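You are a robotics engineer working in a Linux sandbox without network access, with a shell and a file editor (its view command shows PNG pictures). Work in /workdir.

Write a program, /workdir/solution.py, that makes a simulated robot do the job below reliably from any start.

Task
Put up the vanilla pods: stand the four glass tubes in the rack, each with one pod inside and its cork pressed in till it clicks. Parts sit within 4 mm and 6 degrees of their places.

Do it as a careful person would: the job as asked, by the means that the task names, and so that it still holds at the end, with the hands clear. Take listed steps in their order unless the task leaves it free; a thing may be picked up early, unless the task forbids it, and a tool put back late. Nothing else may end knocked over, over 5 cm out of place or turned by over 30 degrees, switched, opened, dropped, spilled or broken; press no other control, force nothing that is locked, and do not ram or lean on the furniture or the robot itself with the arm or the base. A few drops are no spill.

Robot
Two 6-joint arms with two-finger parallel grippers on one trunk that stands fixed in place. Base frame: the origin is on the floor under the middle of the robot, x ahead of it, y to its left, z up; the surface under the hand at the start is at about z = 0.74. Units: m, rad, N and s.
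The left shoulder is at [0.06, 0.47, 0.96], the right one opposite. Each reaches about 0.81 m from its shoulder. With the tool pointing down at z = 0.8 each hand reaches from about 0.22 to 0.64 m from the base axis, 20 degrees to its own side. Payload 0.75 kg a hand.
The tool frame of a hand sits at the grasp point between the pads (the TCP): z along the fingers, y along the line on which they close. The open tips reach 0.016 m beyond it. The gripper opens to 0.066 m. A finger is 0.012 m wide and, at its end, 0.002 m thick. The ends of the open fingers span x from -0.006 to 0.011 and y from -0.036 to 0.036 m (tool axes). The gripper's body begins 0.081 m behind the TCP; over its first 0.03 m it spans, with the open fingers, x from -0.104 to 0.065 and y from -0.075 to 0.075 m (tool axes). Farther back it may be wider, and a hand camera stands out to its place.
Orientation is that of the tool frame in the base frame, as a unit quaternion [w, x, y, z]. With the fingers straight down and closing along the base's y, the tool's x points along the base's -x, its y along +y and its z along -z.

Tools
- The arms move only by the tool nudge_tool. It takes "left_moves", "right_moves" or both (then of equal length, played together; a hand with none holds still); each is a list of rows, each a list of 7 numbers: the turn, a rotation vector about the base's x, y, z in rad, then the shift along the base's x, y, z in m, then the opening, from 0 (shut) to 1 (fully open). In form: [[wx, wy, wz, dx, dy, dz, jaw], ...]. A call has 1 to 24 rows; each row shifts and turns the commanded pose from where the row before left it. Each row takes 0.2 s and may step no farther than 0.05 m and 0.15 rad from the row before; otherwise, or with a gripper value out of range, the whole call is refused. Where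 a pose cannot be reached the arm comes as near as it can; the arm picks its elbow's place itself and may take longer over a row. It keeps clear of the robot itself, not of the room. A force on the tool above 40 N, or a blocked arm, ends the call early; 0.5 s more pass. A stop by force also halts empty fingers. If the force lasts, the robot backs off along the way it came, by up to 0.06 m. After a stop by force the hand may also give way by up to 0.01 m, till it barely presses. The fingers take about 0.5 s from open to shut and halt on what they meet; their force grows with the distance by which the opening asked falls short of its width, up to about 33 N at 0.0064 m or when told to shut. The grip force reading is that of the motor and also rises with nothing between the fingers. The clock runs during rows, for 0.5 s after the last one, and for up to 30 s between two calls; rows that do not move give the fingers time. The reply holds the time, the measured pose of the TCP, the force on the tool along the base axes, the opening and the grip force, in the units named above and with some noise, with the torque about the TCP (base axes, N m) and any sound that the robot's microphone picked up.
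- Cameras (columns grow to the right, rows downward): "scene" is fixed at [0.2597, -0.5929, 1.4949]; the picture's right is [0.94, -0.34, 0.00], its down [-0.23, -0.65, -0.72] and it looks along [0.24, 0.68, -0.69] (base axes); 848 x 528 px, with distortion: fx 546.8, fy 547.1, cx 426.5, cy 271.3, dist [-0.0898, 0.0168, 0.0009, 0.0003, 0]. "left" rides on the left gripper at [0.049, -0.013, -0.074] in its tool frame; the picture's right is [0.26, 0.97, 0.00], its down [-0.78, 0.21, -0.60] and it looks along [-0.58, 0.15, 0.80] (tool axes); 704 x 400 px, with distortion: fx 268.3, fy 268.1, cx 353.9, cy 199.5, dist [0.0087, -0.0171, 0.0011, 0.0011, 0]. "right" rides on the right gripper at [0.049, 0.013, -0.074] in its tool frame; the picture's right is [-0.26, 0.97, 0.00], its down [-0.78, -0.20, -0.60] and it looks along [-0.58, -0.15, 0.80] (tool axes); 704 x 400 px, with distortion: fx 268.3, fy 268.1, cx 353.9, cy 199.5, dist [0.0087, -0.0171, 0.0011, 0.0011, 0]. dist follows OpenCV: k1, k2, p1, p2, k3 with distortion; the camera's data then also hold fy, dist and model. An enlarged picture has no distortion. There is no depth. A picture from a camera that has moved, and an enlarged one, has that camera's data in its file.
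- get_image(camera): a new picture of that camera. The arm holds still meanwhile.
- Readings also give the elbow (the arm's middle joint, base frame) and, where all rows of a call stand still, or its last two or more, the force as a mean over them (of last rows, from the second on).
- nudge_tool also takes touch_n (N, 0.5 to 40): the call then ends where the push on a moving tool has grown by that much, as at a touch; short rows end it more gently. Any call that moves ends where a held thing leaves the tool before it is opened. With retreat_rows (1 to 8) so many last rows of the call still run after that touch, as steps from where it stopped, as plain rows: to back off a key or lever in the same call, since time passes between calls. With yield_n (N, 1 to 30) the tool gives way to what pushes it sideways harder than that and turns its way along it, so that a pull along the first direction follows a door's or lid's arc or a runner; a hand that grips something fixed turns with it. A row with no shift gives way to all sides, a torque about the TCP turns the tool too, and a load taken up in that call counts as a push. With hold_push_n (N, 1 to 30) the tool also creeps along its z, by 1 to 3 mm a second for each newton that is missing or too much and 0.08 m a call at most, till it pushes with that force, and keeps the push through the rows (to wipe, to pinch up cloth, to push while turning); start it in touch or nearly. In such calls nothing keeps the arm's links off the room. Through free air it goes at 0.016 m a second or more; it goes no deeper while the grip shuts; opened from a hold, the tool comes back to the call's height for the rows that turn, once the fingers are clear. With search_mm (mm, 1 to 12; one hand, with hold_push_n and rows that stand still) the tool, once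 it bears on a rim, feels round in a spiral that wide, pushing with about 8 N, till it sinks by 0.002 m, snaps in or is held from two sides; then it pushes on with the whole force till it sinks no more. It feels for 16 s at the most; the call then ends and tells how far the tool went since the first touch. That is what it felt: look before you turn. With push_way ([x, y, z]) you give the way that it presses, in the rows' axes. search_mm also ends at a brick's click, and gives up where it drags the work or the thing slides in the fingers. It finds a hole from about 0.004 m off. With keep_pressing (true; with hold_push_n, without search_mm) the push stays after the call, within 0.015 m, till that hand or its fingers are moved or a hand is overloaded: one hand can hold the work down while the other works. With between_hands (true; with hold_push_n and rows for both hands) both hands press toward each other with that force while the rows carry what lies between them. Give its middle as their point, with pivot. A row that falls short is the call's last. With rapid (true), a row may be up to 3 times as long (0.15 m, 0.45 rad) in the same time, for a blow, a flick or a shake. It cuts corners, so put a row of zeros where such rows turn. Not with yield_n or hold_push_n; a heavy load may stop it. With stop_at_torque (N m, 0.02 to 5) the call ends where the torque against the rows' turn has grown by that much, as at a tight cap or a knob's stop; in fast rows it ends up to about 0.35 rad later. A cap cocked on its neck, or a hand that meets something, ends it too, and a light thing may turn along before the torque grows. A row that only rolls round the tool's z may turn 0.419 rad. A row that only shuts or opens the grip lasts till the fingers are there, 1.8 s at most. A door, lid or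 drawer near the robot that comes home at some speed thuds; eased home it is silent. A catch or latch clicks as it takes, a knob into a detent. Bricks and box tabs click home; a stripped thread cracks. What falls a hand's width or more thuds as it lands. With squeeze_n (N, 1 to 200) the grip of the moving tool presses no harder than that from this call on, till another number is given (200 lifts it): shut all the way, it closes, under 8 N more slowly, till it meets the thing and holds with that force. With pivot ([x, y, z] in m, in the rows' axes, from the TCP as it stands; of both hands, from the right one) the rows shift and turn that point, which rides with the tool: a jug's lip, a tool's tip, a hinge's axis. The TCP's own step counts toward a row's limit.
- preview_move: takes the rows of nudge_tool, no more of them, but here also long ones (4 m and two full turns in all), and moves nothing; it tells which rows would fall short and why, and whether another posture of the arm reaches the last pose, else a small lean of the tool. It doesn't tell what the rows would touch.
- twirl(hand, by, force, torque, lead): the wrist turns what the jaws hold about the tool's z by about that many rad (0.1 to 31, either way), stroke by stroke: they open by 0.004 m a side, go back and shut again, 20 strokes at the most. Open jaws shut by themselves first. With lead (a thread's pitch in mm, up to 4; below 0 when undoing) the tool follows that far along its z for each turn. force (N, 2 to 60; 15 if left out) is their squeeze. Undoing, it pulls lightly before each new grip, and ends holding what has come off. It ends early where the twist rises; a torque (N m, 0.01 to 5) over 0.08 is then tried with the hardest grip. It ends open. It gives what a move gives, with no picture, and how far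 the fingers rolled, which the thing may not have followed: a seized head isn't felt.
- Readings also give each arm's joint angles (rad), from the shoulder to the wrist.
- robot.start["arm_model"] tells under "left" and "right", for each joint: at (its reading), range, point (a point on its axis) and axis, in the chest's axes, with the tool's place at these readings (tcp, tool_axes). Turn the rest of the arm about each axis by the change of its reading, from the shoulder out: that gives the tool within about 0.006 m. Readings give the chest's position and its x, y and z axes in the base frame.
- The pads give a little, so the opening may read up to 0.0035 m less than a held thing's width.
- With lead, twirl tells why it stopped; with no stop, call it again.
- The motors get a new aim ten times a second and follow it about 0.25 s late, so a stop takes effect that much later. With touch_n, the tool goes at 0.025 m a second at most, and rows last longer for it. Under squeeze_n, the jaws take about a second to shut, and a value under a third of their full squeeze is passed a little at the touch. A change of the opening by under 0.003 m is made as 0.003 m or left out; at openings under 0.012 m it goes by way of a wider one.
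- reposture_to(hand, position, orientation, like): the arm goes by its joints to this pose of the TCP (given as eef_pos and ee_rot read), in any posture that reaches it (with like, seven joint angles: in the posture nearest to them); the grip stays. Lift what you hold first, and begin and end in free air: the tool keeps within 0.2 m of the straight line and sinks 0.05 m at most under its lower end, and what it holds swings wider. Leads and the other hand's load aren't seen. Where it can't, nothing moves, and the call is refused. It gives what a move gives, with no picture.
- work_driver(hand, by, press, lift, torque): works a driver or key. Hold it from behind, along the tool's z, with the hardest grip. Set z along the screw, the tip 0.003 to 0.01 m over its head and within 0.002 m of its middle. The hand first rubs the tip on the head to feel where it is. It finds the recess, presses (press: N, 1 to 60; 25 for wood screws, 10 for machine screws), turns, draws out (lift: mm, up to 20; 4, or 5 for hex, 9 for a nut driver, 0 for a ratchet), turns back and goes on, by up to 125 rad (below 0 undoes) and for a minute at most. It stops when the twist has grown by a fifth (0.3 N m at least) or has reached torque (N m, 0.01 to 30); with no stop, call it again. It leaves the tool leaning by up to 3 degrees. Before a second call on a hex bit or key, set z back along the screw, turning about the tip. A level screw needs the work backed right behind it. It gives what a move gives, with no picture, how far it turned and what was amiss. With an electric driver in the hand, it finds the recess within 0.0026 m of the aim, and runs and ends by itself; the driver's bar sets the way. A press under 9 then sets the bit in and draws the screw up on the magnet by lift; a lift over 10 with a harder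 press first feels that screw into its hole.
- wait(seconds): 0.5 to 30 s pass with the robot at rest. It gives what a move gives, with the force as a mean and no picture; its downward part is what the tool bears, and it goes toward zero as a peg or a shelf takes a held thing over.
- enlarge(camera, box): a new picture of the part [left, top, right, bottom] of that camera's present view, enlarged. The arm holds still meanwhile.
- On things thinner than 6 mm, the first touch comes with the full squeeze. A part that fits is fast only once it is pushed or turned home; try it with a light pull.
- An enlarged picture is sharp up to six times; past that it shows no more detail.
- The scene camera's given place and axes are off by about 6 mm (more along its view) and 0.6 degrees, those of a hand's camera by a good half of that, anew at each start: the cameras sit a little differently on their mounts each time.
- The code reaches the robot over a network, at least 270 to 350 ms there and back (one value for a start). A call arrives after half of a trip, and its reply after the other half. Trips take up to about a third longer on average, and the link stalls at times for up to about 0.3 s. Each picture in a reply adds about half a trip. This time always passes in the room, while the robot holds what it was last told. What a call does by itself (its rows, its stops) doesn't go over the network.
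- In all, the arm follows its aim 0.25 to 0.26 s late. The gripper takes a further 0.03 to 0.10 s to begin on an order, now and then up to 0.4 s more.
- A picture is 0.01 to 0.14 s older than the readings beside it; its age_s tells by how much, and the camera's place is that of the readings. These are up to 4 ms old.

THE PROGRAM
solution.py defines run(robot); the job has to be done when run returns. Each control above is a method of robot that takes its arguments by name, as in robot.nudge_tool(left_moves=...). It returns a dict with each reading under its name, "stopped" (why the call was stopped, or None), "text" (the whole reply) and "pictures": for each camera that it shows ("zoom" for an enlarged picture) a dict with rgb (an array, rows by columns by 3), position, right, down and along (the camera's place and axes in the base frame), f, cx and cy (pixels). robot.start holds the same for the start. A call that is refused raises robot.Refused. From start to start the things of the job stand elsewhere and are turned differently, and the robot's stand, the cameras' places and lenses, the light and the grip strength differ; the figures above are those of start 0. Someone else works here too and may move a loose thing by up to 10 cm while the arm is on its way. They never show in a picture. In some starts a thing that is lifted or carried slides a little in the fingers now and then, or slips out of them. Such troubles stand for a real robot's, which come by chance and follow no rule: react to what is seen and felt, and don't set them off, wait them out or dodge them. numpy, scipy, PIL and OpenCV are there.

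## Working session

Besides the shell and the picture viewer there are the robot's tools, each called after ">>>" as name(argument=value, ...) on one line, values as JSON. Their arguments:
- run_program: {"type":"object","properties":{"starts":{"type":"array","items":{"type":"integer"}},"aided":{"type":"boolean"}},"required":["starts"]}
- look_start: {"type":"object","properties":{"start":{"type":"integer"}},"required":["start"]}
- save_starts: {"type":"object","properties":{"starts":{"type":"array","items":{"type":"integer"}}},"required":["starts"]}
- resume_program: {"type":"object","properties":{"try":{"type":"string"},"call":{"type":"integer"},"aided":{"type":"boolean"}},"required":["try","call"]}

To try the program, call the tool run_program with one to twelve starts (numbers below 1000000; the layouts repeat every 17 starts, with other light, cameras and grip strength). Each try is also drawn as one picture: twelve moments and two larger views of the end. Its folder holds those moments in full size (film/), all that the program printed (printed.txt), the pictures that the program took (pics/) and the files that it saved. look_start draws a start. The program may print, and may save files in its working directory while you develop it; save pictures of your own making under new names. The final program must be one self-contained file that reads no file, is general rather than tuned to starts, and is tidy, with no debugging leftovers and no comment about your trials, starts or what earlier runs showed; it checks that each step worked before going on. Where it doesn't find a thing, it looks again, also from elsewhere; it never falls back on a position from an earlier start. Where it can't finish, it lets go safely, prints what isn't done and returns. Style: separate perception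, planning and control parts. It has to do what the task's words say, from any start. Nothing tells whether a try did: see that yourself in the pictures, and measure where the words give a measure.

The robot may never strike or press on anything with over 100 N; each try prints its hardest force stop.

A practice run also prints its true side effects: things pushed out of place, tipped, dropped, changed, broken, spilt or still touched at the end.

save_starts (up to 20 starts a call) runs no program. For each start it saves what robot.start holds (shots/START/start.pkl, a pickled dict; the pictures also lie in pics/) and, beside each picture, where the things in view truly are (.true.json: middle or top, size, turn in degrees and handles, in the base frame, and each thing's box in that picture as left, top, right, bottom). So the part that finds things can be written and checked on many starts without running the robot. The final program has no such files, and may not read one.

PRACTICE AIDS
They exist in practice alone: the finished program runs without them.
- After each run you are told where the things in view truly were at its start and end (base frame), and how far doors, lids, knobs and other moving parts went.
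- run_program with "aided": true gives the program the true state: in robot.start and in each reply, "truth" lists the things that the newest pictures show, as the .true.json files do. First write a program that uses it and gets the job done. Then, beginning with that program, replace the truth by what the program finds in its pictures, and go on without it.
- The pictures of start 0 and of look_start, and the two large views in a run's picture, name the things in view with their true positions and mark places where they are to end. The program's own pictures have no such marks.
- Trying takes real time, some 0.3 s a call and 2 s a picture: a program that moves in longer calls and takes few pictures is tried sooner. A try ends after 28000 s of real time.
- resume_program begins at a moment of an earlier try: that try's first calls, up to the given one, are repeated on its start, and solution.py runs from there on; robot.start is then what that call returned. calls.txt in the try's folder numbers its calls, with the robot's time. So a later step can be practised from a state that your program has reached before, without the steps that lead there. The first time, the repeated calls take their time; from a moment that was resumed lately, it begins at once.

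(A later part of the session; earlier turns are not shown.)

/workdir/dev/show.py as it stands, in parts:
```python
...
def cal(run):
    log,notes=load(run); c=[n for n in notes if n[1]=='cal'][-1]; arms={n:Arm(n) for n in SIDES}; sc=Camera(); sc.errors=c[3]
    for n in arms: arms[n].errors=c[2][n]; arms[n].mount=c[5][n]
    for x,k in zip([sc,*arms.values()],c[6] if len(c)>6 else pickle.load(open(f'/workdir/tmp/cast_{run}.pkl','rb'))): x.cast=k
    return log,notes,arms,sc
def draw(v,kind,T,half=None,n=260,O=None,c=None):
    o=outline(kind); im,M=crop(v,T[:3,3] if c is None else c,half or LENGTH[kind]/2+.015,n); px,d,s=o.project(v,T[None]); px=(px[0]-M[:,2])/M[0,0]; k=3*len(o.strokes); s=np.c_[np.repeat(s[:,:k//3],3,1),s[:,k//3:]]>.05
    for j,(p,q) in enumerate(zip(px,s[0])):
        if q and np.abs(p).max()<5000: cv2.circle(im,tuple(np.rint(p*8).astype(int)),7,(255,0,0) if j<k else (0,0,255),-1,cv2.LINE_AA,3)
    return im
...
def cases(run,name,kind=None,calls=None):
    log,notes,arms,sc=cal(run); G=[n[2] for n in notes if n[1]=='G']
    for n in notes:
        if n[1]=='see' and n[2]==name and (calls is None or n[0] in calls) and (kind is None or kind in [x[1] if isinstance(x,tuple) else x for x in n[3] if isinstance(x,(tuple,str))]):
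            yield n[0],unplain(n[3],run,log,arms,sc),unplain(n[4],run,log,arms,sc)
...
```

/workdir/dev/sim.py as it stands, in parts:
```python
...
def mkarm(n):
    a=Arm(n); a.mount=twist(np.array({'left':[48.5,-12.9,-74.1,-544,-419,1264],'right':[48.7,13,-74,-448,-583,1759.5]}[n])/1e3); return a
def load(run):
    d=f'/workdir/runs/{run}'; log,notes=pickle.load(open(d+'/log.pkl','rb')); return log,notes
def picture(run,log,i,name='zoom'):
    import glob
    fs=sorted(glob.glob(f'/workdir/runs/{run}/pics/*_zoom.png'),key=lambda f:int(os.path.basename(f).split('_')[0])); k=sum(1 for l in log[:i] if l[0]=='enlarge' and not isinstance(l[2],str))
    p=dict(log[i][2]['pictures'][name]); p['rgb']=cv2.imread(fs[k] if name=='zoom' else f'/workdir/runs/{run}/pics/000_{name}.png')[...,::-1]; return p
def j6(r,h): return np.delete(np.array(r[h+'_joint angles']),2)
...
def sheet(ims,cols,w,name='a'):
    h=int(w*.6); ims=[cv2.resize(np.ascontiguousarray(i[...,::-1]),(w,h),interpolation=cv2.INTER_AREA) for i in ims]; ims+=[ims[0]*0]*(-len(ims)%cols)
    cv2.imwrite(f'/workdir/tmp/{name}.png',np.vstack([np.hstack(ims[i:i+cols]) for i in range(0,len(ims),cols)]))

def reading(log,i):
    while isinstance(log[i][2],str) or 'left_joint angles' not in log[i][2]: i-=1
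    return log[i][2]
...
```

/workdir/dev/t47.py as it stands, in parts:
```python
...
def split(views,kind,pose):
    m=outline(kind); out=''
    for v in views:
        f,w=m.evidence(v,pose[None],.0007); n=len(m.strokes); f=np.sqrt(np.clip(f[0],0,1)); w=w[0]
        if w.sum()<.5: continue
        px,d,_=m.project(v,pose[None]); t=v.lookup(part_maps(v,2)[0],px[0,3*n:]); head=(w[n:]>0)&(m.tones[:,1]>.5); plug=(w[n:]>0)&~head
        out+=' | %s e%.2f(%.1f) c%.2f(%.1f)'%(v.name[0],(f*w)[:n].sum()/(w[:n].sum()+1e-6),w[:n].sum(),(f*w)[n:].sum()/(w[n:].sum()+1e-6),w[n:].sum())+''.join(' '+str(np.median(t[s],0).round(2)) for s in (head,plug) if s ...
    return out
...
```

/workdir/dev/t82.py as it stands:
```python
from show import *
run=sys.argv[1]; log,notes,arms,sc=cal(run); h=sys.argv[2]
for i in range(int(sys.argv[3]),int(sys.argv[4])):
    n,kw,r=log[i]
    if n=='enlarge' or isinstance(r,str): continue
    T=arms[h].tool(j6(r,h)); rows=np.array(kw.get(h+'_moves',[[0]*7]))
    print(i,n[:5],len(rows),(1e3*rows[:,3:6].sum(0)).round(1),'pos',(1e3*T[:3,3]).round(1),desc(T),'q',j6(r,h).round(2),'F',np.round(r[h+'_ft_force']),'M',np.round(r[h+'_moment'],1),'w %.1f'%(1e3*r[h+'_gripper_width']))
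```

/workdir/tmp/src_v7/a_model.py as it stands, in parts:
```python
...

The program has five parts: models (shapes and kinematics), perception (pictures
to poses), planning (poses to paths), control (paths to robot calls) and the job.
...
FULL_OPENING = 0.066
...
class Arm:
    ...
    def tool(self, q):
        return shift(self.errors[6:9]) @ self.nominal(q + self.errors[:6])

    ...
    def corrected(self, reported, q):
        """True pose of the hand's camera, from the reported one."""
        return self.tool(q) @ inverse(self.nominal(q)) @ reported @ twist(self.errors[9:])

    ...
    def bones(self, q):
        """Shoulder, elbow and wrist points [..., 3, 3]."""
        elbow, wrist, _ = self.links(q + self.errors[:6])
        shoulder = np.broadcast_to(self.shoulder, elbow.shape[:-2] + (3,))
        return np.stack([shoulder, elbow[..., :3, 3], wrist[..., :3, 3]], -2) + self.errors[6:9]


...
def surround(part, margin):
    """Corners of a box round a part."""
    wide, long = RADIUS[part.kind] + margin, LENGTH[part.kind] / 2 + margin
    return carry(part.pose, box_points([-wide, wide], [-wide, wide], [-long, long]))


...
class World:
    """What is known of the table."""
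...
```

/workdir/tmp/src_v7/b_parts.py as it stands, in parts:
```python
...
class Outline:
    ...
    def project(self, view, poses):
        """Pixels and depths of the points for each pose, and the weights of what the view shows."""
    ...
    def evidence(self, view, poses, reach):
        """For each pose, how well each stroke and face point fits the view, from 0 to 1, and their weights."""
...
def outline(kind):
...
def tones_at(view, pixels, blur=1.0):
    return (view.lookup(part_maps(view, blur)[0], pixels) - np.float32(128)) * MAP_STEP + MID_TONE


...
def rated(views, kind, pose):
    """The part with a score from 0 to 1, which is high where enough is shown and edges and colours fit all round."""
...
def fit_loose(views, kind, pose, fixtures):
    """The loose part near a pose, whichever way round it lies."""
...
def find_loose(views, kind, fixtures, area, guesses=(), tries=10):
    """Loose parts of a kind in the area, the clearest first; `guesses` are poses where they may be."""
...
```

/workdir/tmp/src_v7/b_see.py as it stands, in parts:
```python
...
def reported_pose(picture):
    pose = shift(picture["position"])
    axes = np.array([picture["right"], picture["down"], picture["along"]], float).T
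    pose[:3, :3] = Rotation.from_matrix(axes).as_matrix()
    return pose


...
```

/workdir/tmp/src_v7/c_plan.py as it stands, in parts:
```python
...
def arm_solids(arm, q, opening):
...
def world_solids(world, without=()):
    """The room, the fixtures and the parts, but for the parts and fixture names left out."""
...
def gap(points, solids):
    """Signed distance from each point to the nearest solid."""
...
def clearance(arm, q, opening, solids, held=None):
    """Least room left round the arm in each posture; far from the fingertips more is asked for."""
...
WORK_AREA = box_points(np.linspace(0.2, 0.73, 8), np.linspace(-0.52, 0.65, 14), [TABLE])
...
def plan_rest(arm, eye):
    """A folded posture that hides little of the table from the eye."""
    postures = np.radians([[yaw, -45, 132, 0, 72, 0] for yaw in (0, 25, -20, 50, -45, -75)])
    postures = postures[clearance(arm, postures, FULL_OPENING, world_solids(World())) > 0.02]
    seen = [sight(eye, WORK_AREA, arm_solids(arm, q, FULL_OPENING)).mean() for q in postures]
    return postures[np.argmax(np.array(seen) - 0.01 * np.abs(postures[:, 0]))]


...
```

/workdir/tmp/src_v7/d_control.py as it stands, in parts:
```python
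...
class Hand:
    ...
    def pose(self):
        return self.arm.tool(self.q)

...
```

View /workdir/tmp/a.png

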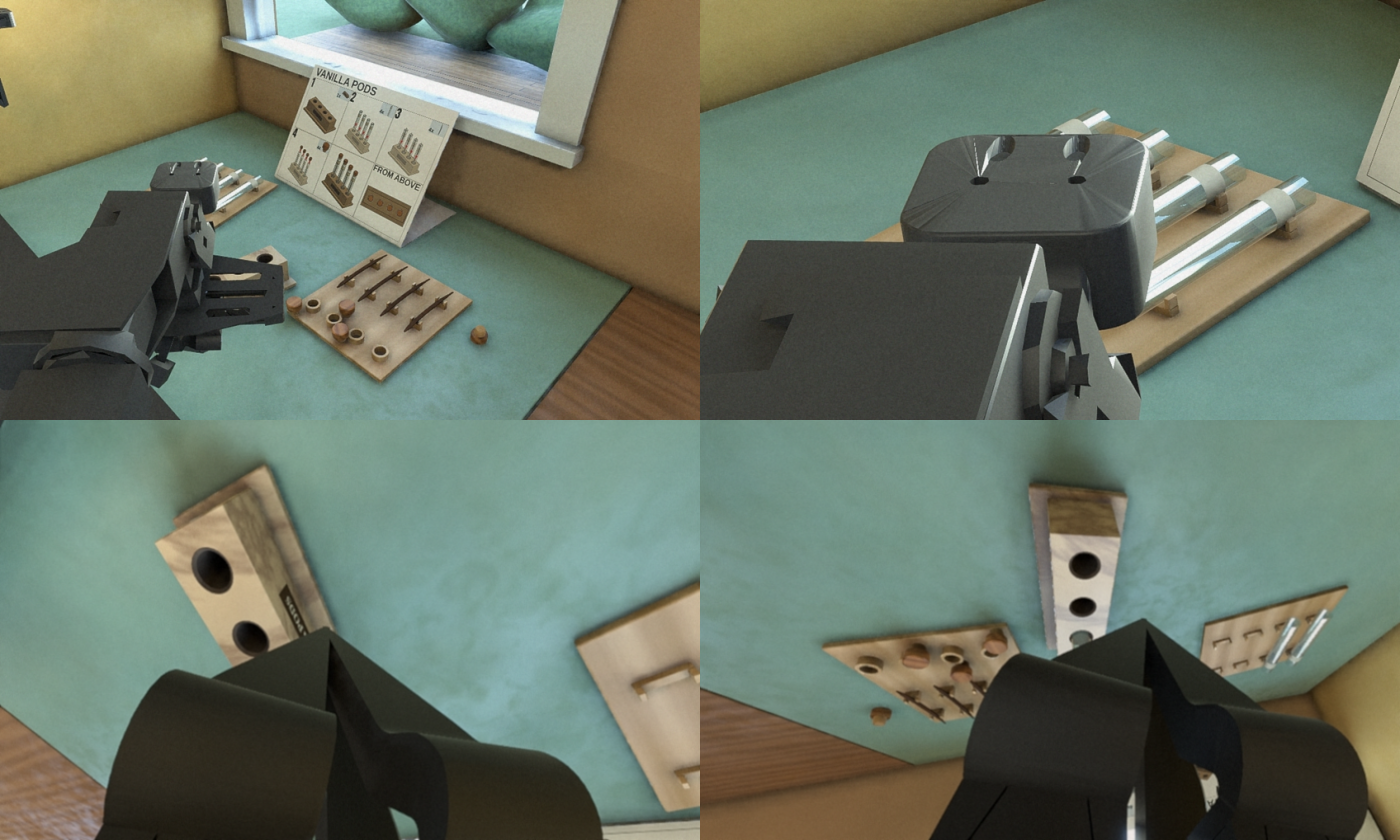

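```bash
cd /workdir/dev; python - <<'EOF'
from show import *
run='024_start72'; log,notes,arms,sc=cal(run)
print(sc.corrected(reported_pose(log[0][2]['pictures']['scene']),None)[:3,3], np.degrees(j6(reading(log,93),'right')).round(), np.degrees(j6(reading(log,93),'left')).round())
I=[i for i in list(range(309,350))+list(range(369,409)) if log[i][0]=='enlarge']; print([(i,log[i][1]['camera'][0]) for i in I])
J=[i for i in I if log[i][1]['camera']=='left']
sheet([cv2.putText(picture(run,log,i)['rgb'].copy(),str(i),(10,60),0,2,(255,0,0),3) for i in J],4,400)
EOF
```

```text
[ 0.0482 -0.6309  1.4082] [ 51. -46. 132.  -0.  72.   0.] [ -0. -45. 132.   0.  72.  -0.]
[(310, 's'), (312, 'l'), (314, 'l'), (316, 's'), (318, 'l'), (320, 'l'), (322, 's'), (325, 'r'), (327, 'r'), (329, 's'), (331, 'r'), (333, 'r'), (335, 's'), (337, 'l'), (339, 'l'), (341, 's'), (343, 'l'), (347, 'l'), (370, 's'), (372, 'l'), (374, 'l'), (376, 's'), (378, 'l'), (380, 'l'), (382, 's'), (384, 'r'), (386, 'r'), (388, 's'), (390, 'r'), (393, 'r'), (395, 's'), (397, 'l'), (400, 'l'), (403, 's'), (405, 'l'), (407, 'l')]
```

View /workdir/tmp/a.png

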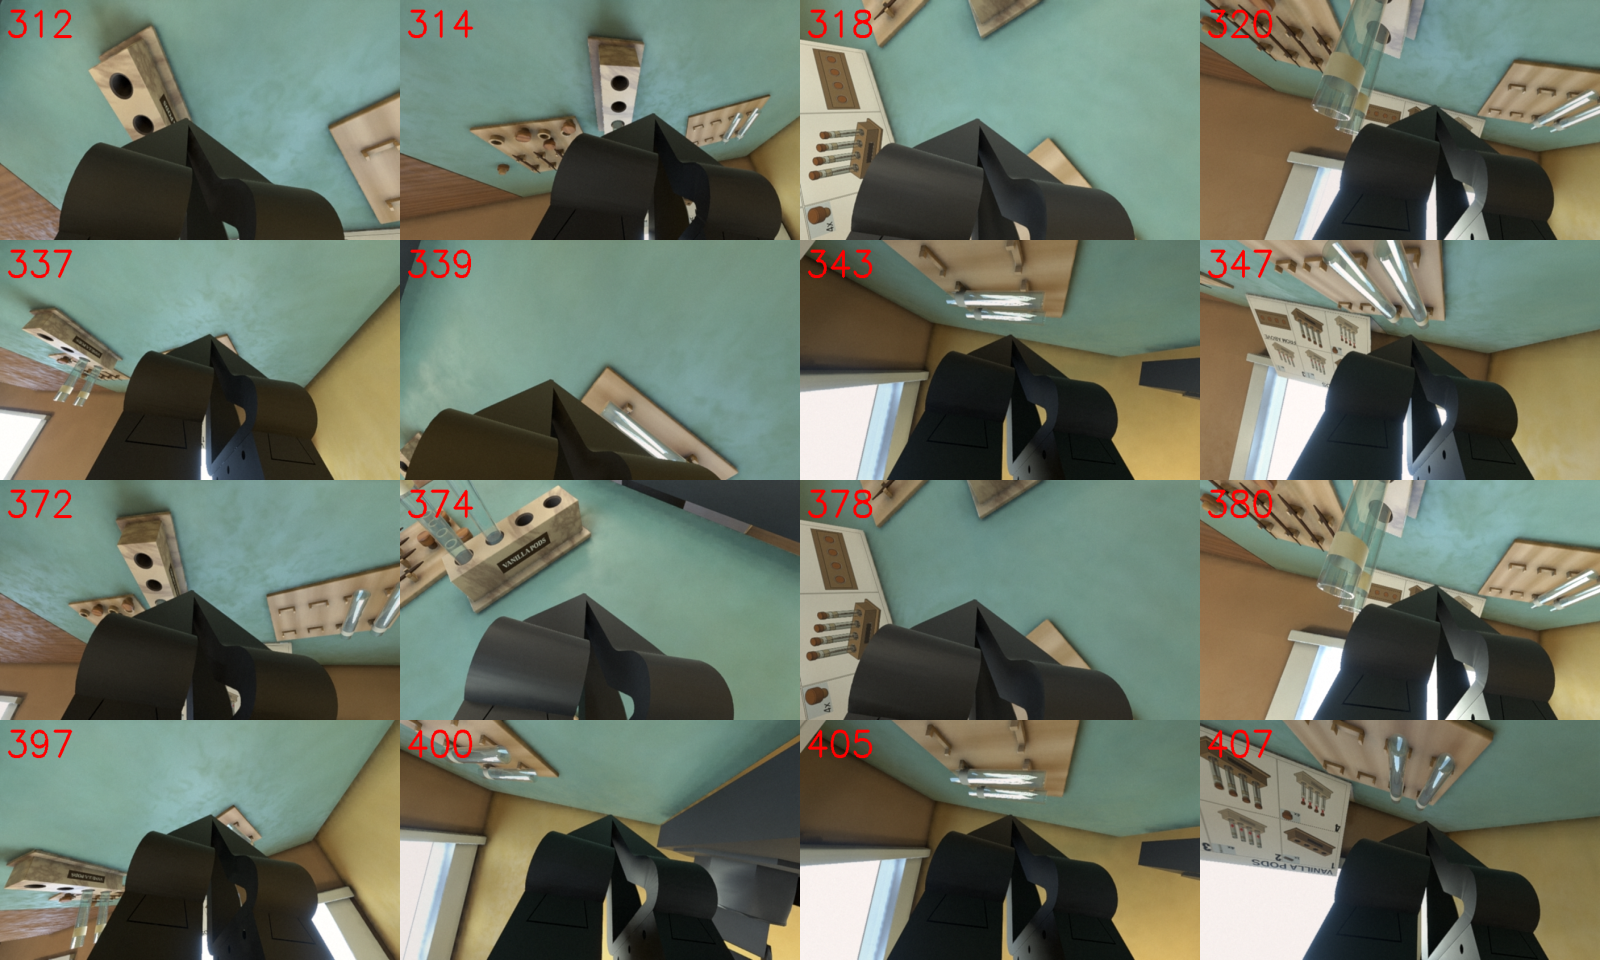

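```bash
cd /workdir/dev; cat > t84.py <<'EOF'
from show import *
import glob,json
E={}
for f in glob.glob('/workdir/runs/*/pics/000_scene.json')+glob.glob('/workdir/shots/*/pics/000_scene.json'):
    j=json.load(open(f)); E[f.split('/')[3].split('start')[-1]]=np.array(j['position'])
P=np.array(list(E.values())); print(len(P),P.min(0),P.max(0))
def full(eye,points,solids):
    return gap(points[:,None]+(eye-points)[:,None]*np.linspace(0,1,60)[:,None],solids).min(-1)>0.002
arm=mkarm('right'); left=mkarm('left')
for k,e in sorted(E.items(),key=lambda t:t[1][0]):
    q=plan_rest(arm,e); ql=plan_rest(left,e)
    alts=np.radians([[yaw,-45,132,0,72,0] for yaw in (0,25,-20,50,-45,-75)])
    print(k,e.round(2),'%3.0f %3.0f'%(np.degrees(q[0]),np.degrees(ql[0])),'%.2f %.2f'%tuple(full(e,WORK_AREA,arm_solids(a,x,FULL_OPENING)).mean() for a,x in((arm,q),(left,ql))),np.round([full(e,WORK_AREA,arm_solids(arm,x,FULL_OPENING)).mean() for x in alts],2))
print(clearance(arm,alts,FULL_OPENING,world_solids(World())))
EOF
python t84.py
```

```text
56 [-0.2075 -1.1838  1.3776] [0.3398 0.6129 2.218 ]
42 [-0.21 -1.    2.06]   0   0 0.91 1.00 [0.91 0.89 0.88 0.88 0.88 0.88]
74 [-0.17 -0.96  2.12]  50   0 0.91 1.00 [0.89 0.91 0.91 0.91 0.92 0.9 ]
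7 [-0.17 -0.8   2.2 ] -45   0 0.93 1.00 [0.91 0.93 0.91 0.94 0.93 0.94]
1000 [-0.12 -1.12  1.81]   0   0 0.82 1.00 [0.82 0.81 0.82 0.82 0.8  0.81]
1002 [-0.12 -1.16  1.98]  25   0 0.88 1.00 [0.88 0.88 0.85 0.88 0.88 0.89]
1003 [-0.08 -0.8   2.22] -75   0 0.97 1.00 [0.92 0.93 0.93 0.96 0.95 0.97]
46 [-0.08 -1.18  1.79]   0   0 0.79 1.00 [0.79 0.8  0.8  0.82 0.79 0.85]
33 [-0.05 -1.07  2.11] -75   0 0.95 1.00 [0.9  0.92 0.91 0.93 0.91 0.95]
52 [-0.03 -0.52  1.9 ] -75   0 0.98 1.00 [0.94 0.89 0.94 0.92 0.96 0.98]
6 [-0.01 -0.57  1.79] -75   0 0.98 1.00 [0.9  0.93 0.91 0.92 0.95 0.98]
8 [ 0.01 -0.94  1.59]  25   0 0.72 1.00 [0.72 0.72 0.72 0.75 0.74 0.87]
14 [ 0.01 -0.99  2.04] -75   0 0.97 1.00 [0.89 0.93 0.91 0.94 0.91 0.97]
5 [ 0.03 -0.67  1.91] -75   0 0.99 1.00 [0.92 0.93 0.92 0.93 0.95 0.99]
29 [ 0.03 -0.91  2.02] -75   0 0.98 1.00 [0.91 0.94 0.94 0.94 0.94 0.98]
72 [ 0.05 -0.63  1.4 ]  50   0 0.55 1.00 [0.54 0.49 0.54 0.55 0.66 0.83]
1 [ 0.06 -0.78  1.67] -75   0 0.96 1.00 [0.88 0.88 0.86 0.88 0.88 0.96]
57 [ 0.07 -0.4   1.66] -45   0 1.00 1.00 [0.94 0.91 0.97 0.9  1.   1.  ]
31 [ 0.08 -0.64  1.73] -75   0 1.00 1.00 [0.91 0.92 0.9  0.92 0.95 1.  ]
13 [ 0.09 -0.74  1.83] -75   0 0.99 1.00 [0.89 0.92 0.91 0.94 0.96 0.99]
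40 [ 0.11 -0.43  1.66] -45   0 1.00 1.00 [0.93 0.93 0.97 0.93 1.   1.  ]
24 [ 0.12 -0.76  1.81] -75   0 0.99 1.00 [0.92 0.91 0.92 0.95 0.95 0.99]
38 [ 0.12 -0.84  1.78] -75   0 0.99 1.00 [0.89 0.9  0.9  0.94 0.93 0.99]
73 [ 0.12 -0.46  1.65] -45   0 1.00 1.00 [0.91 0.91 0.97 0.94 1.   1.  ]
66 [ 0.13 -0.88  1.64] -75   0 0.98 1.00 [0.84 0.84 0.85 0.89 0.89 0.98]
4 [ 0.13 -0.91  1.71] -75   0 0.99 1.00 [0.88 0.87 0.88 0.91 0.91 0.99]
54 [ 0.15 -0.73  1.88] -75   0 1.00 1.00 [0.93 0.95 0.93 0.96 0.96 1.  ]
11 [ 0.15 -0.67  1.95] -75   0 1.00 1.00 [0.95 0.95 0.95 0.96 0.97 1.  ]
47 [ 0.15 -0.38  1.67] -45   0 1.00 1.00 [0.95 0.91 0.98 0.96 1.   1.  ]
77 [ 0.16 -0.56  1.92] -75   0 1.00 1.00 [0.94 0.96 0.96 0.96 0.99 1.  ]
71 [ 0.16 -0.47  1.63] -45   0 1.00 1.00 [0.91 0.91 0.96 0.96 1.   1.  ]
10 [ 0.17 -0.85  1.82] -75   0 1.00 1.00 [0.9  0.93 0.91 0.95 0.96 1.  ]
68 [ 0.17 -0.39  1.64] -45   0 1.00 1.00 [0.95 0.93 0.98 0.97 1.   1.  ]
2 [ 0.17 -0.67  1.39] -75   0 1.00 1.00 [0.6  0.59 0.65 0.8  0.87 1.  ]
75 [0.18 0.57 1.65]   0   0 1.00 0.94 [1. 1. 1. 1. 1. 1.]
1005 [ 0.19 -0.65  1.43] -75   0 1.00 1.00 [0.78 0.78 0.81 0.86 0.96 1.  ]
17 [ 0.19 -0.89  1.67] -75   0 1.00 1.00 [0.9  0.89 0.91 0.92 0.95 1.  ]
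60 [ 0.21 -0.69  1.83] -75   0 1.00 1.00 [0.93 0.94 0.95 0.96 0.98 1.  ]
15 [ 0.21 -0.73  1.78] -75   0 1.00 1.00 [0.92 0.95 0.94 0.97 0.98 1.  ]
9 [ 0.25 -0.45  1.58] -45   0 1.00 1.00 [0.94 0.94 0.98 0.96 1.   1.  ]
69 [ 0.26 -0.54  1.54] -75   0 1.00 1.00 [0.9  0.94 0.96 0.97 0.99 1.  ]
0 [ 0.26 -0.59  1.49] -75   0 1.00 1.00 [0.9  0.93 0.93 0.97 0.99 1.  ]
19 [ 0.27 -0.46  1.65] -45   0 1.00 1.00 [0.94 0.95 0.98 0.98 1.   1.  ]
56 [ 0.28 -0.49  1.69] -45   0 1.00 1.00 [0.95 0.96 0.97 0.98 1.   1.  ]
3 [ 0.28 -0.56  1.59]  50   0 0.99 1.00 [0.94 0.94 0.96 0.99 0.99 1.  ]
12 [0.29 0.2  1.79]   0 -20 1.00 0.99 [1. 1. 1. 1. 1. 1.]
20 [ 0.29 -0.74  1.38]  50   0 1.00 1.00 [0.82 0.84 0.88 1.   0.98 1.  ]
51 [ 0.29 -0.63  1.45]  50   0 0.99 1.00 [0.93 0.9  0.93 0.99 0.99 1.  ]
1004 [0.3  0.61 1.61]   0 -20 1.00 0.96 [1. 1. 1. 1. 1. 1.]
65 [ 0.3  -0.55  1.49] -45   0 1.00 1.00 [0.94 0.95 0.97 1.   1.   1.  ]
35 [0.31 0.57 1.64]   0 -20 1.00 0.96 [1. 1. 1. 1. 1. 1.]
1001 [ 0.31 -0.65  1.43] -45   0 1.00 1.00 [0.92 0.92 0.94 1.   1.   1.  ]
27 [ 0.32 -0.74  1.44] -45   0 1.00 1.00 [0.89 0.92 0.96 1.   1.   1.  ]
49 [ 0.33 -0.43  1.65] -45   0 1.00 1.00 [0.97 0.96 0.99 1.   1.   1.  ]
43 [ 0.33 -0.5   1.55] -45   0 1.00 1.00 [0.96 0.96 0.99 1.   1.   1.  ]
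34 [ 0.33 -0.66  1.43] -45   0 1.00 1.00 [0.92 0.92 0.96 1.   1.   1.  ]
16 [ 0.34 -0.73  1.49] -45   0 1.00 1.00 [0.93 0.96 0.96 1.   1.   1.  ]
[0.0977 0.0977 0.0977 0.0977 0.0977 0.0977]
```

```bash
cd /workdir/dev; cat > t85.py <<'EOF'
from show import *
import glob,json
E={}
for f in glob.glob('/workdir/runs/*/pics/000_scene.json')+glob.glob('/workdir/shots/*/pics/000_scene.json'):
    j=json.load(open(f)); E[f.split('/')[3].split('start')[-1]]=np.array(j['position'])
E['x1']=np.array([0,-.6,1.35]); E['x2']=np.array([-.1,-.75,1.45]); E['x3']=np.array([0.05,.6,1.4]); E['x4']=np.array([-.2,-.45,1.5])
def full(eye,points,solids):
    return gap(points[:,None]+(eye-points)[:,None]*np.linspace(0,1,60)[:,None],solids).min(-1)>0.002
folds=[(-45,132,72),(-10,135,40),(20,95,50),(45,60,30),(-70,132,72),(-85,150,72)]
yaws=(0,25,50,-25,-50,-75,-100)
for name,keys in (('right',('72','8','46','1000','42','x1','x2','x4')),('left',('75','x3'))):
  arm=mkarm(name)
  for a,b,c in folds:
    Q=np.radians([[y,a,b,0,c,0] for y in yaws]); print((a,b,c),'room',clearance(arm,Q,FULL_OPENING,world_solids(World())).round(2),'tool',arm.tool(Q[5])[:3,3].round(2),'elbow',arm.bones(Q[5])[1].round(2))
    print('   ',' | '.join('%s %.2f@%d'%(k,s.max(),yaws[s.argmax()]) for k in keys for s in [np.array([full(E[k],WORK_AREA,arm_solids(arm,x,FULL_OPENING)).mean() for x in Q])]))
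EOF
python t85.py
```

```text
(-45, 132, 72) room [0.1 0.1 0.1 0.1 0.1 0.1 0.1] tool [ 0.11 -0.66  1.04] elbow [ 0.02 -0.31  1.21]
    72 0.83@-75 | 8 0.88@-100 | 46 0.87@-100 | 1000 0.83@-100 | 42 0.91@0 | x1 0.38@50 | x2 0.58@50 | x4 0.84@0
(-10, 135, 40) room [0.14 0.12 0.06 0.12 0.06 0.05 0.05] tool [ 0.14 -0.76  0.9 ] elbow [ 0.06 -0.48  1.27]
    72 0.79@-100 | 8 0.91@-100 | 46 0.91@-100 | 1000 0.89@-100 | 42 0.93@-100 | x1 0.36@50 | x2 0.55@50 | x4 0.86@0
(20, 95, 50) room [0.14 0.14 0.14 0.14 0.14 0.05 0.05] tool [ 0.18 -0.94  0.9 ] elbow [ 0.1  -0.62  1.22]
    72 1.00@-100 | 8 1.00@-100 | 46 0.98@-100 | 1000 0.97@-100 | 42 0.97@-100 | x1 0.96@-100 | x2 0.81@-100 | x4 0.97@-75
(45, 60, 30) room [0.08 0.06 0.15 0.13 0.15 0.06 0.06] tool [ 0.24 -1.13  0.91] elbow [ 0.13 -0.72  1.13]
    72 1.00@-100 | 8 1.00@-100 | 46 1.00@-100 | 1000 1.00@-100 | 42 1.00@-100 | x1 1.00@-100 | x2 0.97@-100 | x4 0.98@-100
(-70, 132, 72) room [0.12 0.12 0.12 0.12 0.12 0.12 0.12] tool [ 0.1  -0.61  1.12] elbow [-0.01 -0.22  1.12]
    72 0.82@-100 | 8 0.92@-100 | 46 0.89@-75 | 1000 0.88@25 | 42 0.94@50 | x1 0.28@50 | x2 0.54@50 | x4 0.83@0
(-85, 150, 72) room [0.03 0.03 0.03 0.03 0.03 0.03 0.03] tool [ 0.09 -0.58  1.03] elbow [-0.02 -0.19  1.05]
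    72 0.95@-75 | 8 0.96@-75 | 46 0.95@50 | 1000 0.95@-75 | 42 0.96@-75 | x1 0.76@-75 | x2 0.79@25 | x4 0.89@-25
(-45, 132, 72) room [ 0.1   0.07  0.01  0.03 -0.05 -0.1  -0.1 ] tool [0.11 0.66 1.04] elbow [0.02 0.31 1.21]
    75 1.00@-75 | x3 0.80@-100
(-10, 135, 40) room [ 0.1   0.12  0.06 -0.02 -0.14 -0.21 -0.21] tool [0.14 0.76 0.9 ] elbow [0.06 0.48 1.27]
    75 1.00@-75 | x3 0.75@-100
(20, 95, 50) room [ 0.1   0.14  0.14 -0.1  -0.27 -0.38 -0.39] tool [0.18 0.94 0.9 ] elbow [0.1  0.62 1.22]
    75 1.00@-75 | x3 1.00@-100
(45, 60, 30) room [ 0.03  0.06  0.15 -0.16 -0.37 -0.5  -0.52] tool [0.24 1.13 0.91] elbow [0.13 0.72 1.13]
    75 1.00@-75 | x3 1.00@-100
(-70, 132, 72) room [ 0.1   0.03 -0.06  0.06  0.04  0.02  0.02] tool [0.1  0.61 1.12] elbow [-0.01  0.22  1.12]
    75 1.00@50 | x3 0.81@-100
(-85, 150, 72) room [ 0.03  0.02 -0.08  0.03  0.03  0.03  0.03] tool [0.09 0.58 1.03] elbow [-0.02  0.19  1.05]
    75 1.00@25 | x3 0.95@-75
```

```bash
cd /workdir/dev; python - <<'EOF'
from show import *
fs=['runs/024_start75/pics/000_scene.png','runs/023_start42/pics/000_scene.png','shots/46/pics/000_scene.png','runs/024_start74/pics/000_scene.png']
sheet([cv2.imread('/workdir/'+f)[...,::-1] for f in fs],2,750)
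EOF
```

```text
(no output)
```

View /workdir/tmp/a.png

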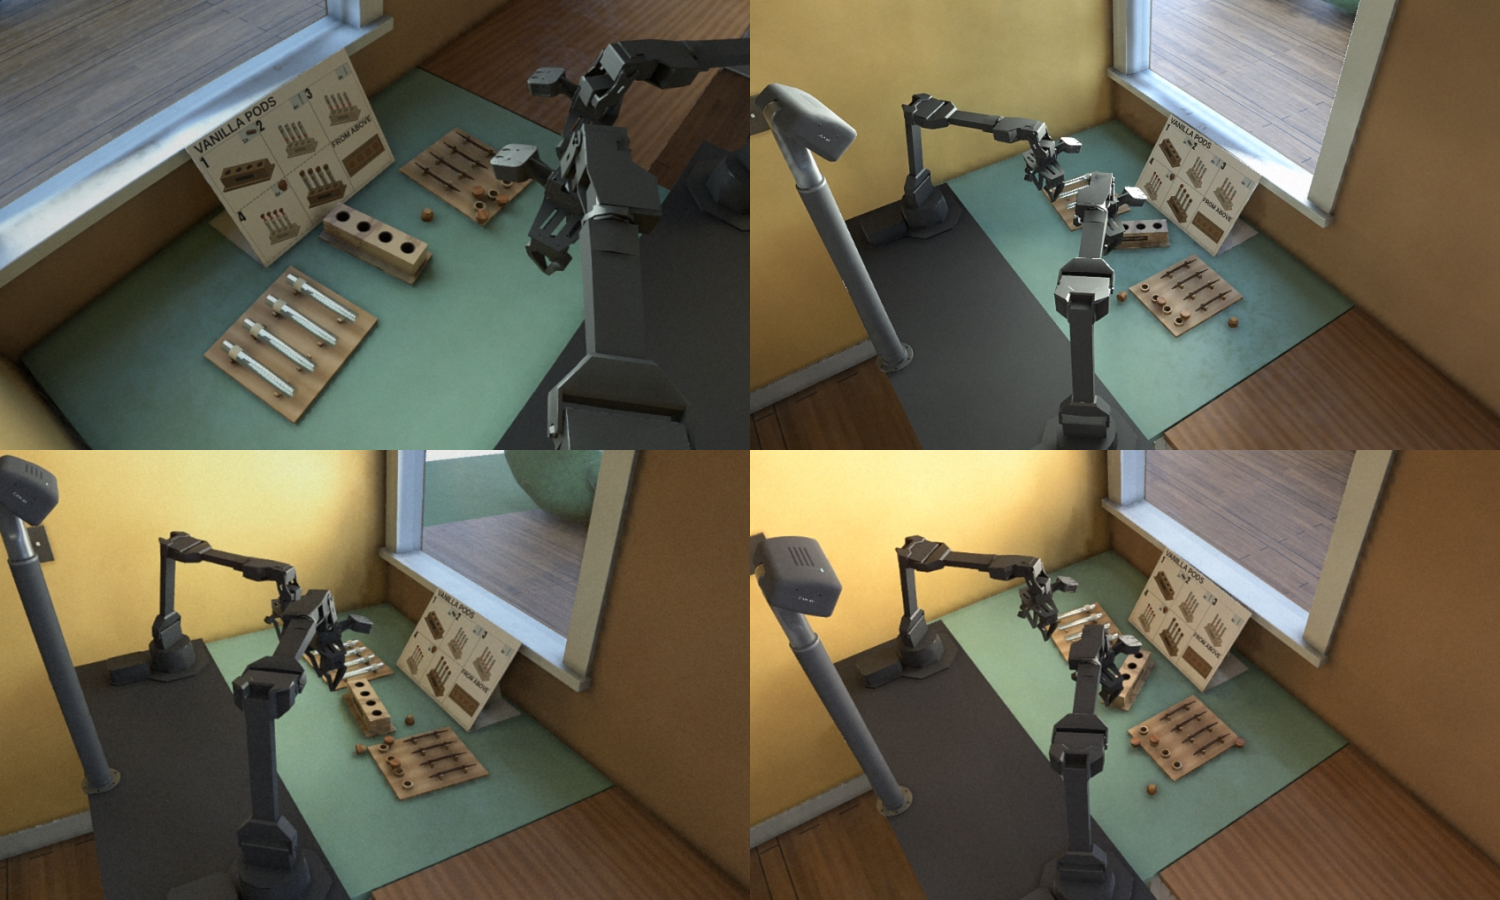

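```bash
cd /workdir/dev; python t82.py 024_start72 left 149 158 | cut -c1-200; echo; python t82.py 024_start72 left 186 202 | cut -c1-200; python show.py 024_start72 186 202 | grep settle; echo; python t82.py 024_start71 right 288 299 | cut -c1-200; grep -A14 "298 SETBACK" ../runs/024_start71/spy.txt | grep -v "hole " | cut -c1-200
```

```text
150 nudge 6 [  3.3   1.1 -33.4] pos [618.3 280.1 798.7] lean   4 head   16 xup -0.1 ytilt   0 q [ 0.35  1.02  0.78 -0.05  1.29  0.62] F [-16.   7.  -1.] M [ 0.  -0.3 -0. ] w 41.6
151 nudge 4 [0.6 0.  1. ] pos [620.8 279.6 800.9] lean   5 head   13 xup -0.1 ytilt   0 q [ 0.35  1.02  0.78 -0.05  1.28  0.62] F [11. -4.  0.] M [-0.   0.3  0. ] w 41.6
152 nudge 7 [  1.5   0.1 -28.7] pos [620.2 280.7 771.2] lean   5 head   14 xup -0.1 ytilt   0 q [ 0.35  1.06  0.8  -0.05  1.22  0.62] F [ 2. -1. -1.] M [ 0.  -0.2 -0. ] w 41.6
153 nudge 4 [0. 0. 0.] pos [619.2 281.  769.7] lean   5 head   15 xup -0.1 ytilt   0 q [ 0.35  1.06  0.81 -0.05  1.22  0.62] F [-3.  1.  0.] M [-0.2 -0.1  0. ] w 22.6
154 nudge 9 [-1.8  0.6 60. ] pos [619.6 280.4 827. ] lean   4 head   15 xup -0.1 ytilt   0 q [ 0.35  0.98  0.75 -0.05  1.35  0.61] F [-18.   7.   2.] M [-0.  -0.1  0. ] w 5.5
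155 repos 1 [0. 0. 0.] pos [619.7 280.  827. ] lean   4 head   14 xup -0.1 ytilt   0 q [ 0.35  0.98  0.75 -0.04  1.35  0.61] F [13. -4.  0.] M [0.2 0.2 0. ] w 0.0
156 nudge 1 [0. 0. 0.] pos [619.9 279.9 827. ] lean   4 head   13 xup -0.1 ytilt   0 q [ 0.35  0.98  0.75 -0.04  1.35  0.61] F [12. -5.  0.] M [0.2 0.1 0. ] w 0.0
157 nudge 4 [ 1.1 -0.2  4.9] pos [618.1 280.5 822.2] lean   4 head   15 xup -0.1 ytilt   0 q [ 0.35  0.98  0.77 -0.04  1.33  0.61] F [25. -8. -3.] M [0.1 0.2 0. ] w 0.0

187 nudge 6 [  0.3  -8.1 -28.1] pos [615.5 292.3 789.4] lean  18 head -116 xup -0.2 ytilt  14 q [ 0.21  1.16  0.57  0.3   1.5  -2.72] F [21. -4. -3.] M [ 0.2  0.2 -0.1] w 41.6
188 nudge 4 [ 1.3 -0.7  5.3] pos [617.  292.  795.5] lean  18 head -115 xup -0.2 ytilt  14 q [ 0.21  1.16  0.55  0.3   1.52 -2.72] F [ 5. -0. -2.] M [-0.1 -0.   0. ] w 41.6
189 nudge 4 [ 0.9 -0.5  2.2] pos [619.  291.5 798.7] lean  18 head -114 xup -0.2 ytilt  15 q [ 0.21  1.16  0.54  0.3   1.52 -2.72] F [15. -3. -2.] M [ 0.2  0.2 -0.1] w 41.6
190 nudge 7 [ -0.1  -8.3 -26.2] pos [617.  282.6 776.9] lean  18 head -112 xup -0.2 ytilt  15 q [ 0.22  1.18  0.57  0.31  1.46 -2.72] F [ 2. -1.  0.] M [ 0.1  0.1 -0. ] w 41.6
191 nudge 4 [-0.1  0.   0. ] pos [616.  284.1 771.9] lean  18 head -112 xup -0.2 ytilt  15 q [ 0.22  1.18  0.59  0.31  1.44 -2.72] F [-10.   3.  -1.] M [-0.1 -0.2  0.1] w 41.6
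192 nudge 4 [ 0.9 -0.4  0.6] pos [617.6 284.1 772.6] lean  18 head -111 xup -0.2 ytilt  15 q [ 0.22  1.17  0.6   0.31  1.43 -2.73] F [-10.   2.  -1.] M [ 0.1 -0.2  0. ] w 41.6
193 nudge 4 [-0.2 -0.4  0. ] pos [618.3 283.7 775.6] lean  18 head -111 xup -0.2 ytilt  15 q [ 0.22  1.17  0.58  0.31  1.44 -2.72] F [-16.   3.   0.] M [ 0.1 -0.3  0. ] w 41.6
194 nudge 4 [-0.1 -0.2 -1.1] pos [618.8 283.3 774.2] lean  18 head -110 xup -0.2 ytilt  15 q [ 0.22  1.17  0.59  0.31  1.43 -2.73] F [-4.  1. -0.] M [ 0.1 -0.2  0. ] w 41.6
195 nudge 4 [-0.4  0.2 -0.6] pos [618.4 283.3 774.2] lean  18 head -110 xup -0.2 ytilt  15 q [ 0.22  1.17  0.59  0.31  1.44 -2.73] F [-10.   2.  -1.] M [ 0.1 -0.3  0.1] w 41.6
196 nudge 4 [-0.4  0.  -0.2] pos [618.8 283.3 773.3] lean  18 head -110 xup -0.2 ytilt  15 q [ 0.22  1.17  0.59  0.31  1.43 -2.73] F [ 9. -2. -1.] M [ 0.1 -0.  -0. ] w 41.6
197 nudge 4 [-0.4  0.1 -0.1] pos [616.5 283.5 770. ] lean  18 head -111 xup -0.2 ytilt  15 q [ 0.22  1.17  0.61  0.32  1.42 -2.73] F [ 4. -0. -2.] M [ 0.  -0.2  0. ] w 41.6
198 nudge 4 [ 0.5 -0.3  1.4] pos [619.2 282.7 778.2] lean  18 head -110 xup -0.2 ytilt  16 q [ 0.22  1.17  0.58  0.32  1.44 -2.73] F [-9.  1.  2.] M [ 0.   0.2 -0.1] w 41.6
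199 nudge 1 [ 0.6 -0.2  2.6] pos [620.5 282.4 781.4] lean  18 head -109 xup -0.2 ytilt  16 q [ 0.22  1.17  0.57  0.32  1.45 -2.72] F [-24.   6.   2.] M [-0.  -0.2  0.1] w 41.6
200 nudge 2 [0. 0. 0.] pos [621.  282.2 782.3] lean  18 head -109 xup -0.2 ytilt  16 q [ 0.22  1.17  0.57  0.32  1.45 -2.72] F [-24.   5.   2.] M [-0.  -0.2  0.1] w 41.6
201 nudge 8 [-0.9 17.5 52.5] pos [620.2 298.3 831.6] lean  18 head -113 xup -0.2 ytilt  15 q [ 0.2   1.12  0.51  0.31  1.59 -2.72] F [-18.   3.  -1.] M [-0.1 -0.2  0.1] w 41.6
   settle 2 [ -3.3   1.5 -10.6] [ 0.1  0.7 -1.2] [ 0.3  0.1 -0.1]
   settle 8 [-0.8 -0.7  3.9] [ 1.3 -0.6  5.2] [-0.4 -0.9  0.2]

289 nudge 6 [34.5  1.6  4.1] pos [ 653.5 -273.3  827.3] lean  19 head    2 xup -0.3 ytilt  -0 q [ 0.38  0.91  0.94 -0.2   0.99  0.4 ] F [6. 2. 0.] M [-0.1  0.2 -0. ] w 24.0
292 nudge 6 [  3.    1.9 -29.7] pos [ 656.  -270.   796.8] lean  20 head    4 xup -0.3 ytilt   0 q [ 0.38  0.96  0.95 -0.2   0.92  0.4 ] F [-7. -2. -1.] M [ 0.  -0.3  0.1] w 24.0
293 nudge 4 [ 0.4 -0.9  1.3] pos [ 657.2 -272.1  799.5] lean  20 head    2 xup -0.3 ytilt  -0 q [ 0.38  0.96  0.94 -0.22  0.93  0.41] F [2. 1. 1.] M [-0.   0.3 -0.1] w 24.0
294 nudge 7 [  4.8   1.1 -27.6] pos [ 661.9 -271.5  770.7] lean  20 head    3 xup -0.3 ytilt  -0 q [ 0.38  1.03  0.91 -0.21  0.89  0.41] F [8. 3. 0.] M [-0.2  0.2 -0. ] w 24.0
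295 nudge 4 [0. 0. 0.] pos [ 661.6 -271.1  769.2] lean  20 head    3 xup -0.3 ytilt   0 q [ 0.38  1.03  0.92 -0.21  0.88  0.41] F [10.  3.  0.] M [-0.1  0.2 -0.1] w 1.4
296 nudge 1 [ 0.1  0.3 -2.8] pos [ 661.6 -271.1  769.2] lean  20 head    3 xup -0.3 ytilt   0 q [ 0.38  1.03  0.92 -0.21  0.88  0.41] F [8. 4. 0.] M [-0.1  0.3 -0.1] w 1.4
297 nudge 2 [0. 0. 0.] pos [ 661.9 -271.6  769.3] lean  20 head    3 xup -0.3 ytilt  -0 q [ 0.38  1.03  0.92 -0.22  0.88  0.41] F [-6. -3.  1.] M [ 0.2 -0.1  0. ] w 24.5
298 nudge 9 [-11.2  -2.   62. ] pos [ 649.6 -271.8  823.1] lean  19 head    2 xup -0.3 ytilt  -0 q [ 0.38  0.9   0.97 -0.21  0.97  0.4 ] F [19.  8. -1.] M [-0.2  0.2 -0.1] w 24.5
298 SETBACK in fetch the fingers did not get hold
298 survey t=790 cpu=168
302   rack [-0.0 0.1 -1.4]
316   world rack [ 0.397  0.029 -0.131]  t|t|t|t
316     pod 0.69 at[604.8 -170.2 764.6] tilt 89; 0.68 at[610.2 -274.2 764.0] tilt 89; 0.68 at[607.4 -221.9 764.1] tilt 89; 0.67 at[602.2 -118.2 764.3] tilt 89
316     cork 0.59 at[449.3 -176.4 761.5] tilt 0; 0.55 at[439.8 -282.2 753.7] tilt 1; 0.53 at[483.6 -228.8 762.2] tilt 2; 0.46 at[529.4 -364.8 752.6] tilt 180
316 fetch pod 3 t=826 cpu=198
316   chose right [607.4 -221.9 764.1] lean 21 angle 110
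320   near pod 0.77 moved 2.0 at[607.7 -221.9 764.6] tilt 90
326   width 6.2
326 put_in right 3 t=882 cpu=201
```

```bash
cd /workdir; grep -h -A6 "^[0-9]* fetch pod" runs/02[2-4]_*/spy.txt | grep width | awk '{print $3}' | sort -n | tr '\n' ' '; echo; sed -n '/^426 SETBACK/,/^580/p' runs/024_start74/spy.txt | grep -E "cork|SETB" | grep -v hole | cut -c1-200 | head -30; echo; grep -E "^[0-9]+     pod|chose right|SETB|near pod|rack \[" runs/024_start75/spy.txt | grep -v "   rack \[.*\]$" | cut -c1-200 | head -30; grep -c thud runs/02[34]*/spy.txt
```

```text
3.2 3.4 4.2 4.3 4.3 4.4 4.8 5.2 5.3 5.5 5.5 5.6 5.6 5.7 5.7 5.7 5.7 5.8 5.8 5.8 5.8 5.9 5.9 5.9 5.9 5.9 6.0 6.0 6.0 6.0 6.0 6.1 6.1 6.1 6.1 6.1 6.1 6.1 6.1 6.1 6.2 6.2 6.2 6.2 6.2 6.2 6.2 6.2 6.2 6.2 6.2 6.2 6.2 6.2 6.2 6.2 6.3 6.3 6.3 6.3 6.3 6.3 6.3 6.3 6.3 6.3 6.3 6.3 6.3 6.3 6.3 6.3 6.4 6.4 6.4 6.5 6.5 6.5 6.6 
426 SETBACK in fetch the cork is not where it was seen
443     cork 0.51 at[480.5 -178.4 762.3] tilt 1; 0.49 at[379.2 -301.3 752.4] tilt 180; 0.42 at[674.9 -326.0 753.7] tilt 1; 0.33 at[435.9 -149.7 752.4] tilt 1
443 fetch cork 3 t=1159 cpu=244
447   near cork 0.57 moved 0.9 at[480.1 -178.8 762.8] tilt 1
469   held cork 0.48 foot moved [1.7 -1.8 -1.2] at[478.5 14.8 949.7] tilt 2 
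476 fetch cork 2 t=1259 cpu=256
479   near cork 0.51 moved 1.5 at[435.3 -150.4 753.6] tilt 2
496   held cork 0.36 foot moved [0.2 -2.2 -0.1] at[426.3 19.7 949.0] tilt 2 
505 fetch cork 1 t=1324 cpu=266
509   near cork None
509 SETBACK in fetch the cork is not where it was seen
530     cork 0.54 at[378.7 -302.1 753.8] tilt 179; 0.26 at[675.3 -325.7 752.8] tilt 1
530 fetch cork 1 t=1392 cpu=298
534   near cork 0.37 moved 1.5 at[675.1 -326.8 753.7] tilt 1
552   held cork 0.54 foot moved [1.7 -0.9 -1.7] at[375.9 29.5 947.7] tilt 2 
561 fetch cork 0 t=1497 cpu=310
565   near cork 0.51 moved 0.9 at[378.9 -301.8 753.0] tilt 179
601     cork 0.26 at[331.0 -163.5 754.4] tilt 90
601 fetch cork 0 t=1599 cpu=355
601 search cork t=1599 cpu=355
616   near cork 0.41 moved 1.6 at[332.2 -165.0 753.2] tilt 90
634   held cork 0.41 foot moved [-0.6 -0.8 -1.6] at[322.5 36.9 949.3] tilt 1 

67   world rack [0.603 0.083 0.132]  |||
67     pod 0.47 at[613.3 -152.7 764.3] tilt 89; 0.34 at[610.6 -208.6 764.4] tilt 91; 0.29 at[614.8 -324.2 762.3] tilt 88; 0.29 at[432.7 -501.0 743.5] tilt 90
92   moved rack [-0.002  0.013  0.008]
99   world rack [ 0.408  0.039 -0.025]  |||
99     pod 0.46 at[613.1 -152.7 764.3] tilt 90; 0.35 at[610.5 -208.6 764.4] tilt 91; 0.28 at[433.9 -501.2 743.2] tilt 90; 0.27 at[619.5 -335.2 751.4] tilt 90
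134   world rack [ 0.395  0.029 -0.14 ]  |||
134     pod 0.46 at[613.2 -152.7 764.3] tilt 90; 0.34 at[610.4 -209.2 764.3] tilt 89; 0.29 at[434.7 -500.9 743.5] tilt 90; 0.28 at[619.0 -335.0 751.5] tilt 90
298   world rack [ 0.394  0.029 -0.14 ]  t|t|t|t
298     pod 0.46 at[613.2 -152.8 764.2] tilt 90; 0.42 at[605.8 -257.1 763.3] tilt 89; 0.31 at[610.8 -210.1 763.6] tilt 88; 0.30 at[624.3 -344.7 742.1] tilt 90
298   chose right [605.8 -257.1 763.3] lean 16 angle 105
301   near pod 0.45 moved 1.8 at[606.3 -256.6 763.8] tilt 90
332   chose right [613.2 -152.8 764.2] lean 22 angle 110
336   near pod 0.49 moved 2.8 at[614.6 -154.0 762.8] tilt 90
364   chose right [610.8 -210.1 763.6] lean 17 angle 105
369   near pod 0.51 moved 4.9 at[610.7 -205.6 762.9] tilt 90
397 SETBACK in choose no pod is within reach
415   world rack [ 0.394  0.029 -0.141]  t|tp|tp|tp
415     pod 0.29 at[432.9 -500.8 743.6] tilt 90
455   chose right [602.2 -309.6 762.4] lean 10 angle 100
458   near pod 0.46 moved 1.8 at[601.9 -308.5 763.7] tilt 90
504   world rack [ 0.394  0.029 -0.141]  tp|tp|tp|tp
504   chose right [458.9 -186.0 761.5] lean 31 angle 30
537   chose right [514.6 -174.1 759.3] lean 24 angle 24
569   chose right [467.1 -116.7 761.6] lean 26 angle 24
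602   chose right [568.1 -54.9 752.7] lean 36 angle 144
639   world rack [ 0.394  0.029 -0.141]  tp|tpc|tpc|tpc
639   chose right [397.8 -244.1 753.3] lean 46 angle 42
688   world rack [ 0.394  0.029 -0.141]  tpc|tpc|tpc|tpc
760   world rack [ 0.394  0.029 -0.141]  tpc!|tpc!|tpc!|tpc!
runs/023_start35/spy.txt:4
runs/023_start38/spy.txt:4
runs/023_start42/spy.txt:3
runs/023_start57/spy.txt:4
runs/023_start65/spy.txt:3
runs/024_start69/spy.txt:4
runs/024_start71/spy.txt:4
runs/024_start72/spy.txt:4
runs/024_start73/spy.txt:3
runs/024_start74/spy.txt:3
runs/024_start75/spy.txt:4
runs/024_start77/spy.txt:3
```

```bash
cd /workdir/dev; cat > t86.py <<'EOF'
from show import *
run=sys.argv[1]; ims=[]
for c,a,r in cases(run,'refit_loose',calls=list(map(int,sys.argv[2:]))):
    vs,p,f=a; P=find_loose(vs,p.kind,f,surround(p,.03),[p.pose],6)
    print(c,[(round(x.score,2),(1e3*x.pose[:3,3]).round(1).tolist(),int(np.degrees(np.arccos(x.pose[2,2])))) for x in P])
    g=fit_loose(vs,p.kind,p.pose,f); print('  guess',round(g.score,2),(1e3*g.pose[:3,3]).round(1),[round(rated([v],p.kind,g.pose).score,2) for v in vs])
    for v in vs:
        m=outline(p.kind); fit,w=m.evidence(v,g.pose[None],.0007); n=len(m.strokes)
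        print('   ',v.name,'edges %.2f colours %.2f'%tuple((np.sqrt(np.clip(x,0,1))*y).sum()/(y.sum()+.5) for x,y in ((fit[:,:n],w[:,:n]),(fit[:,n:],w[:,n:]))),'tones',np.average(tones_at(v,m.project(v,g.pose[None])[0][0,3*n:]),0,w[0,n:]+1e-9).round(2))
        ims+=[draw(v,p.kind,g.pose,.03)]
cv2.imwrite('/workdir/tmp/a.png',np.hstack(ims)[...,::-1])
EOF
grep -n "def crop" -A5 sim.py; python t86.py 024_start74 426 509 534
```

```text
57:def crop(v,c,half,n=140,img=None):
58-    uv,d=v.project(np.array([c])); k=half*v.focal/d[0]/(n/2); M=np.array([[k,0,uv[0,0]-k*n/2],[0,k,uv[0,1]-k*n/2]])
59-    return cv2.warpAffine(v.rgb if img is None else img,M,(n,n),flags=cv2.INTER_CUBIC|cv2.WARP_INVERSE_MAP),M
60-def tiles(ims,cols,name='a'):
61-    ims=list(ims)+[ims[0]*0]*(-len(ims)%cols); cv2.imwrite(f'/workdir/tmp/{name}.png',np.vstack([np.hstack(ims[i:i+cols]) for i in range(0,len(ims),cols)])[...,::-1])
426 [(0.42, [481.1, -178.9, 762.3], 1), (0.3, [435.9, -149.4, 752.3], 0)]
  guess 0.3 [ 435.9 -149.4  752.3] [0.32, 0.24]
    scene edges 0.75 colours 0.53 tones [4.03 0.45 0.63]
    right edges 0.73 colours 0.32 tones [4.65 0.32 0.51]
509 [(0.32, [674.1, -326.7, 752.9], 0)]
  guess 0.32 [ 674.1 -326.7  753. ] [0.0, 0.32]
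    scene edges 0.00 colours 0.00 tones [3.59 0.03 0.08]
    right edges 0.84 colours 0.32 tones [4.24 0.4  0.47]
534 [(0.38, [674.8, -327.0, 753.6], 0)]
  guess 0.37 [ 674.7 -327.   753.6] [0.0, 0.37]
    scene edges 0.00 colours 0.00 tones [ 3.74 -0.09 -0.18]
    right edges 0.84 colours 0.40 tones [4.34 0.35 0.43]
```

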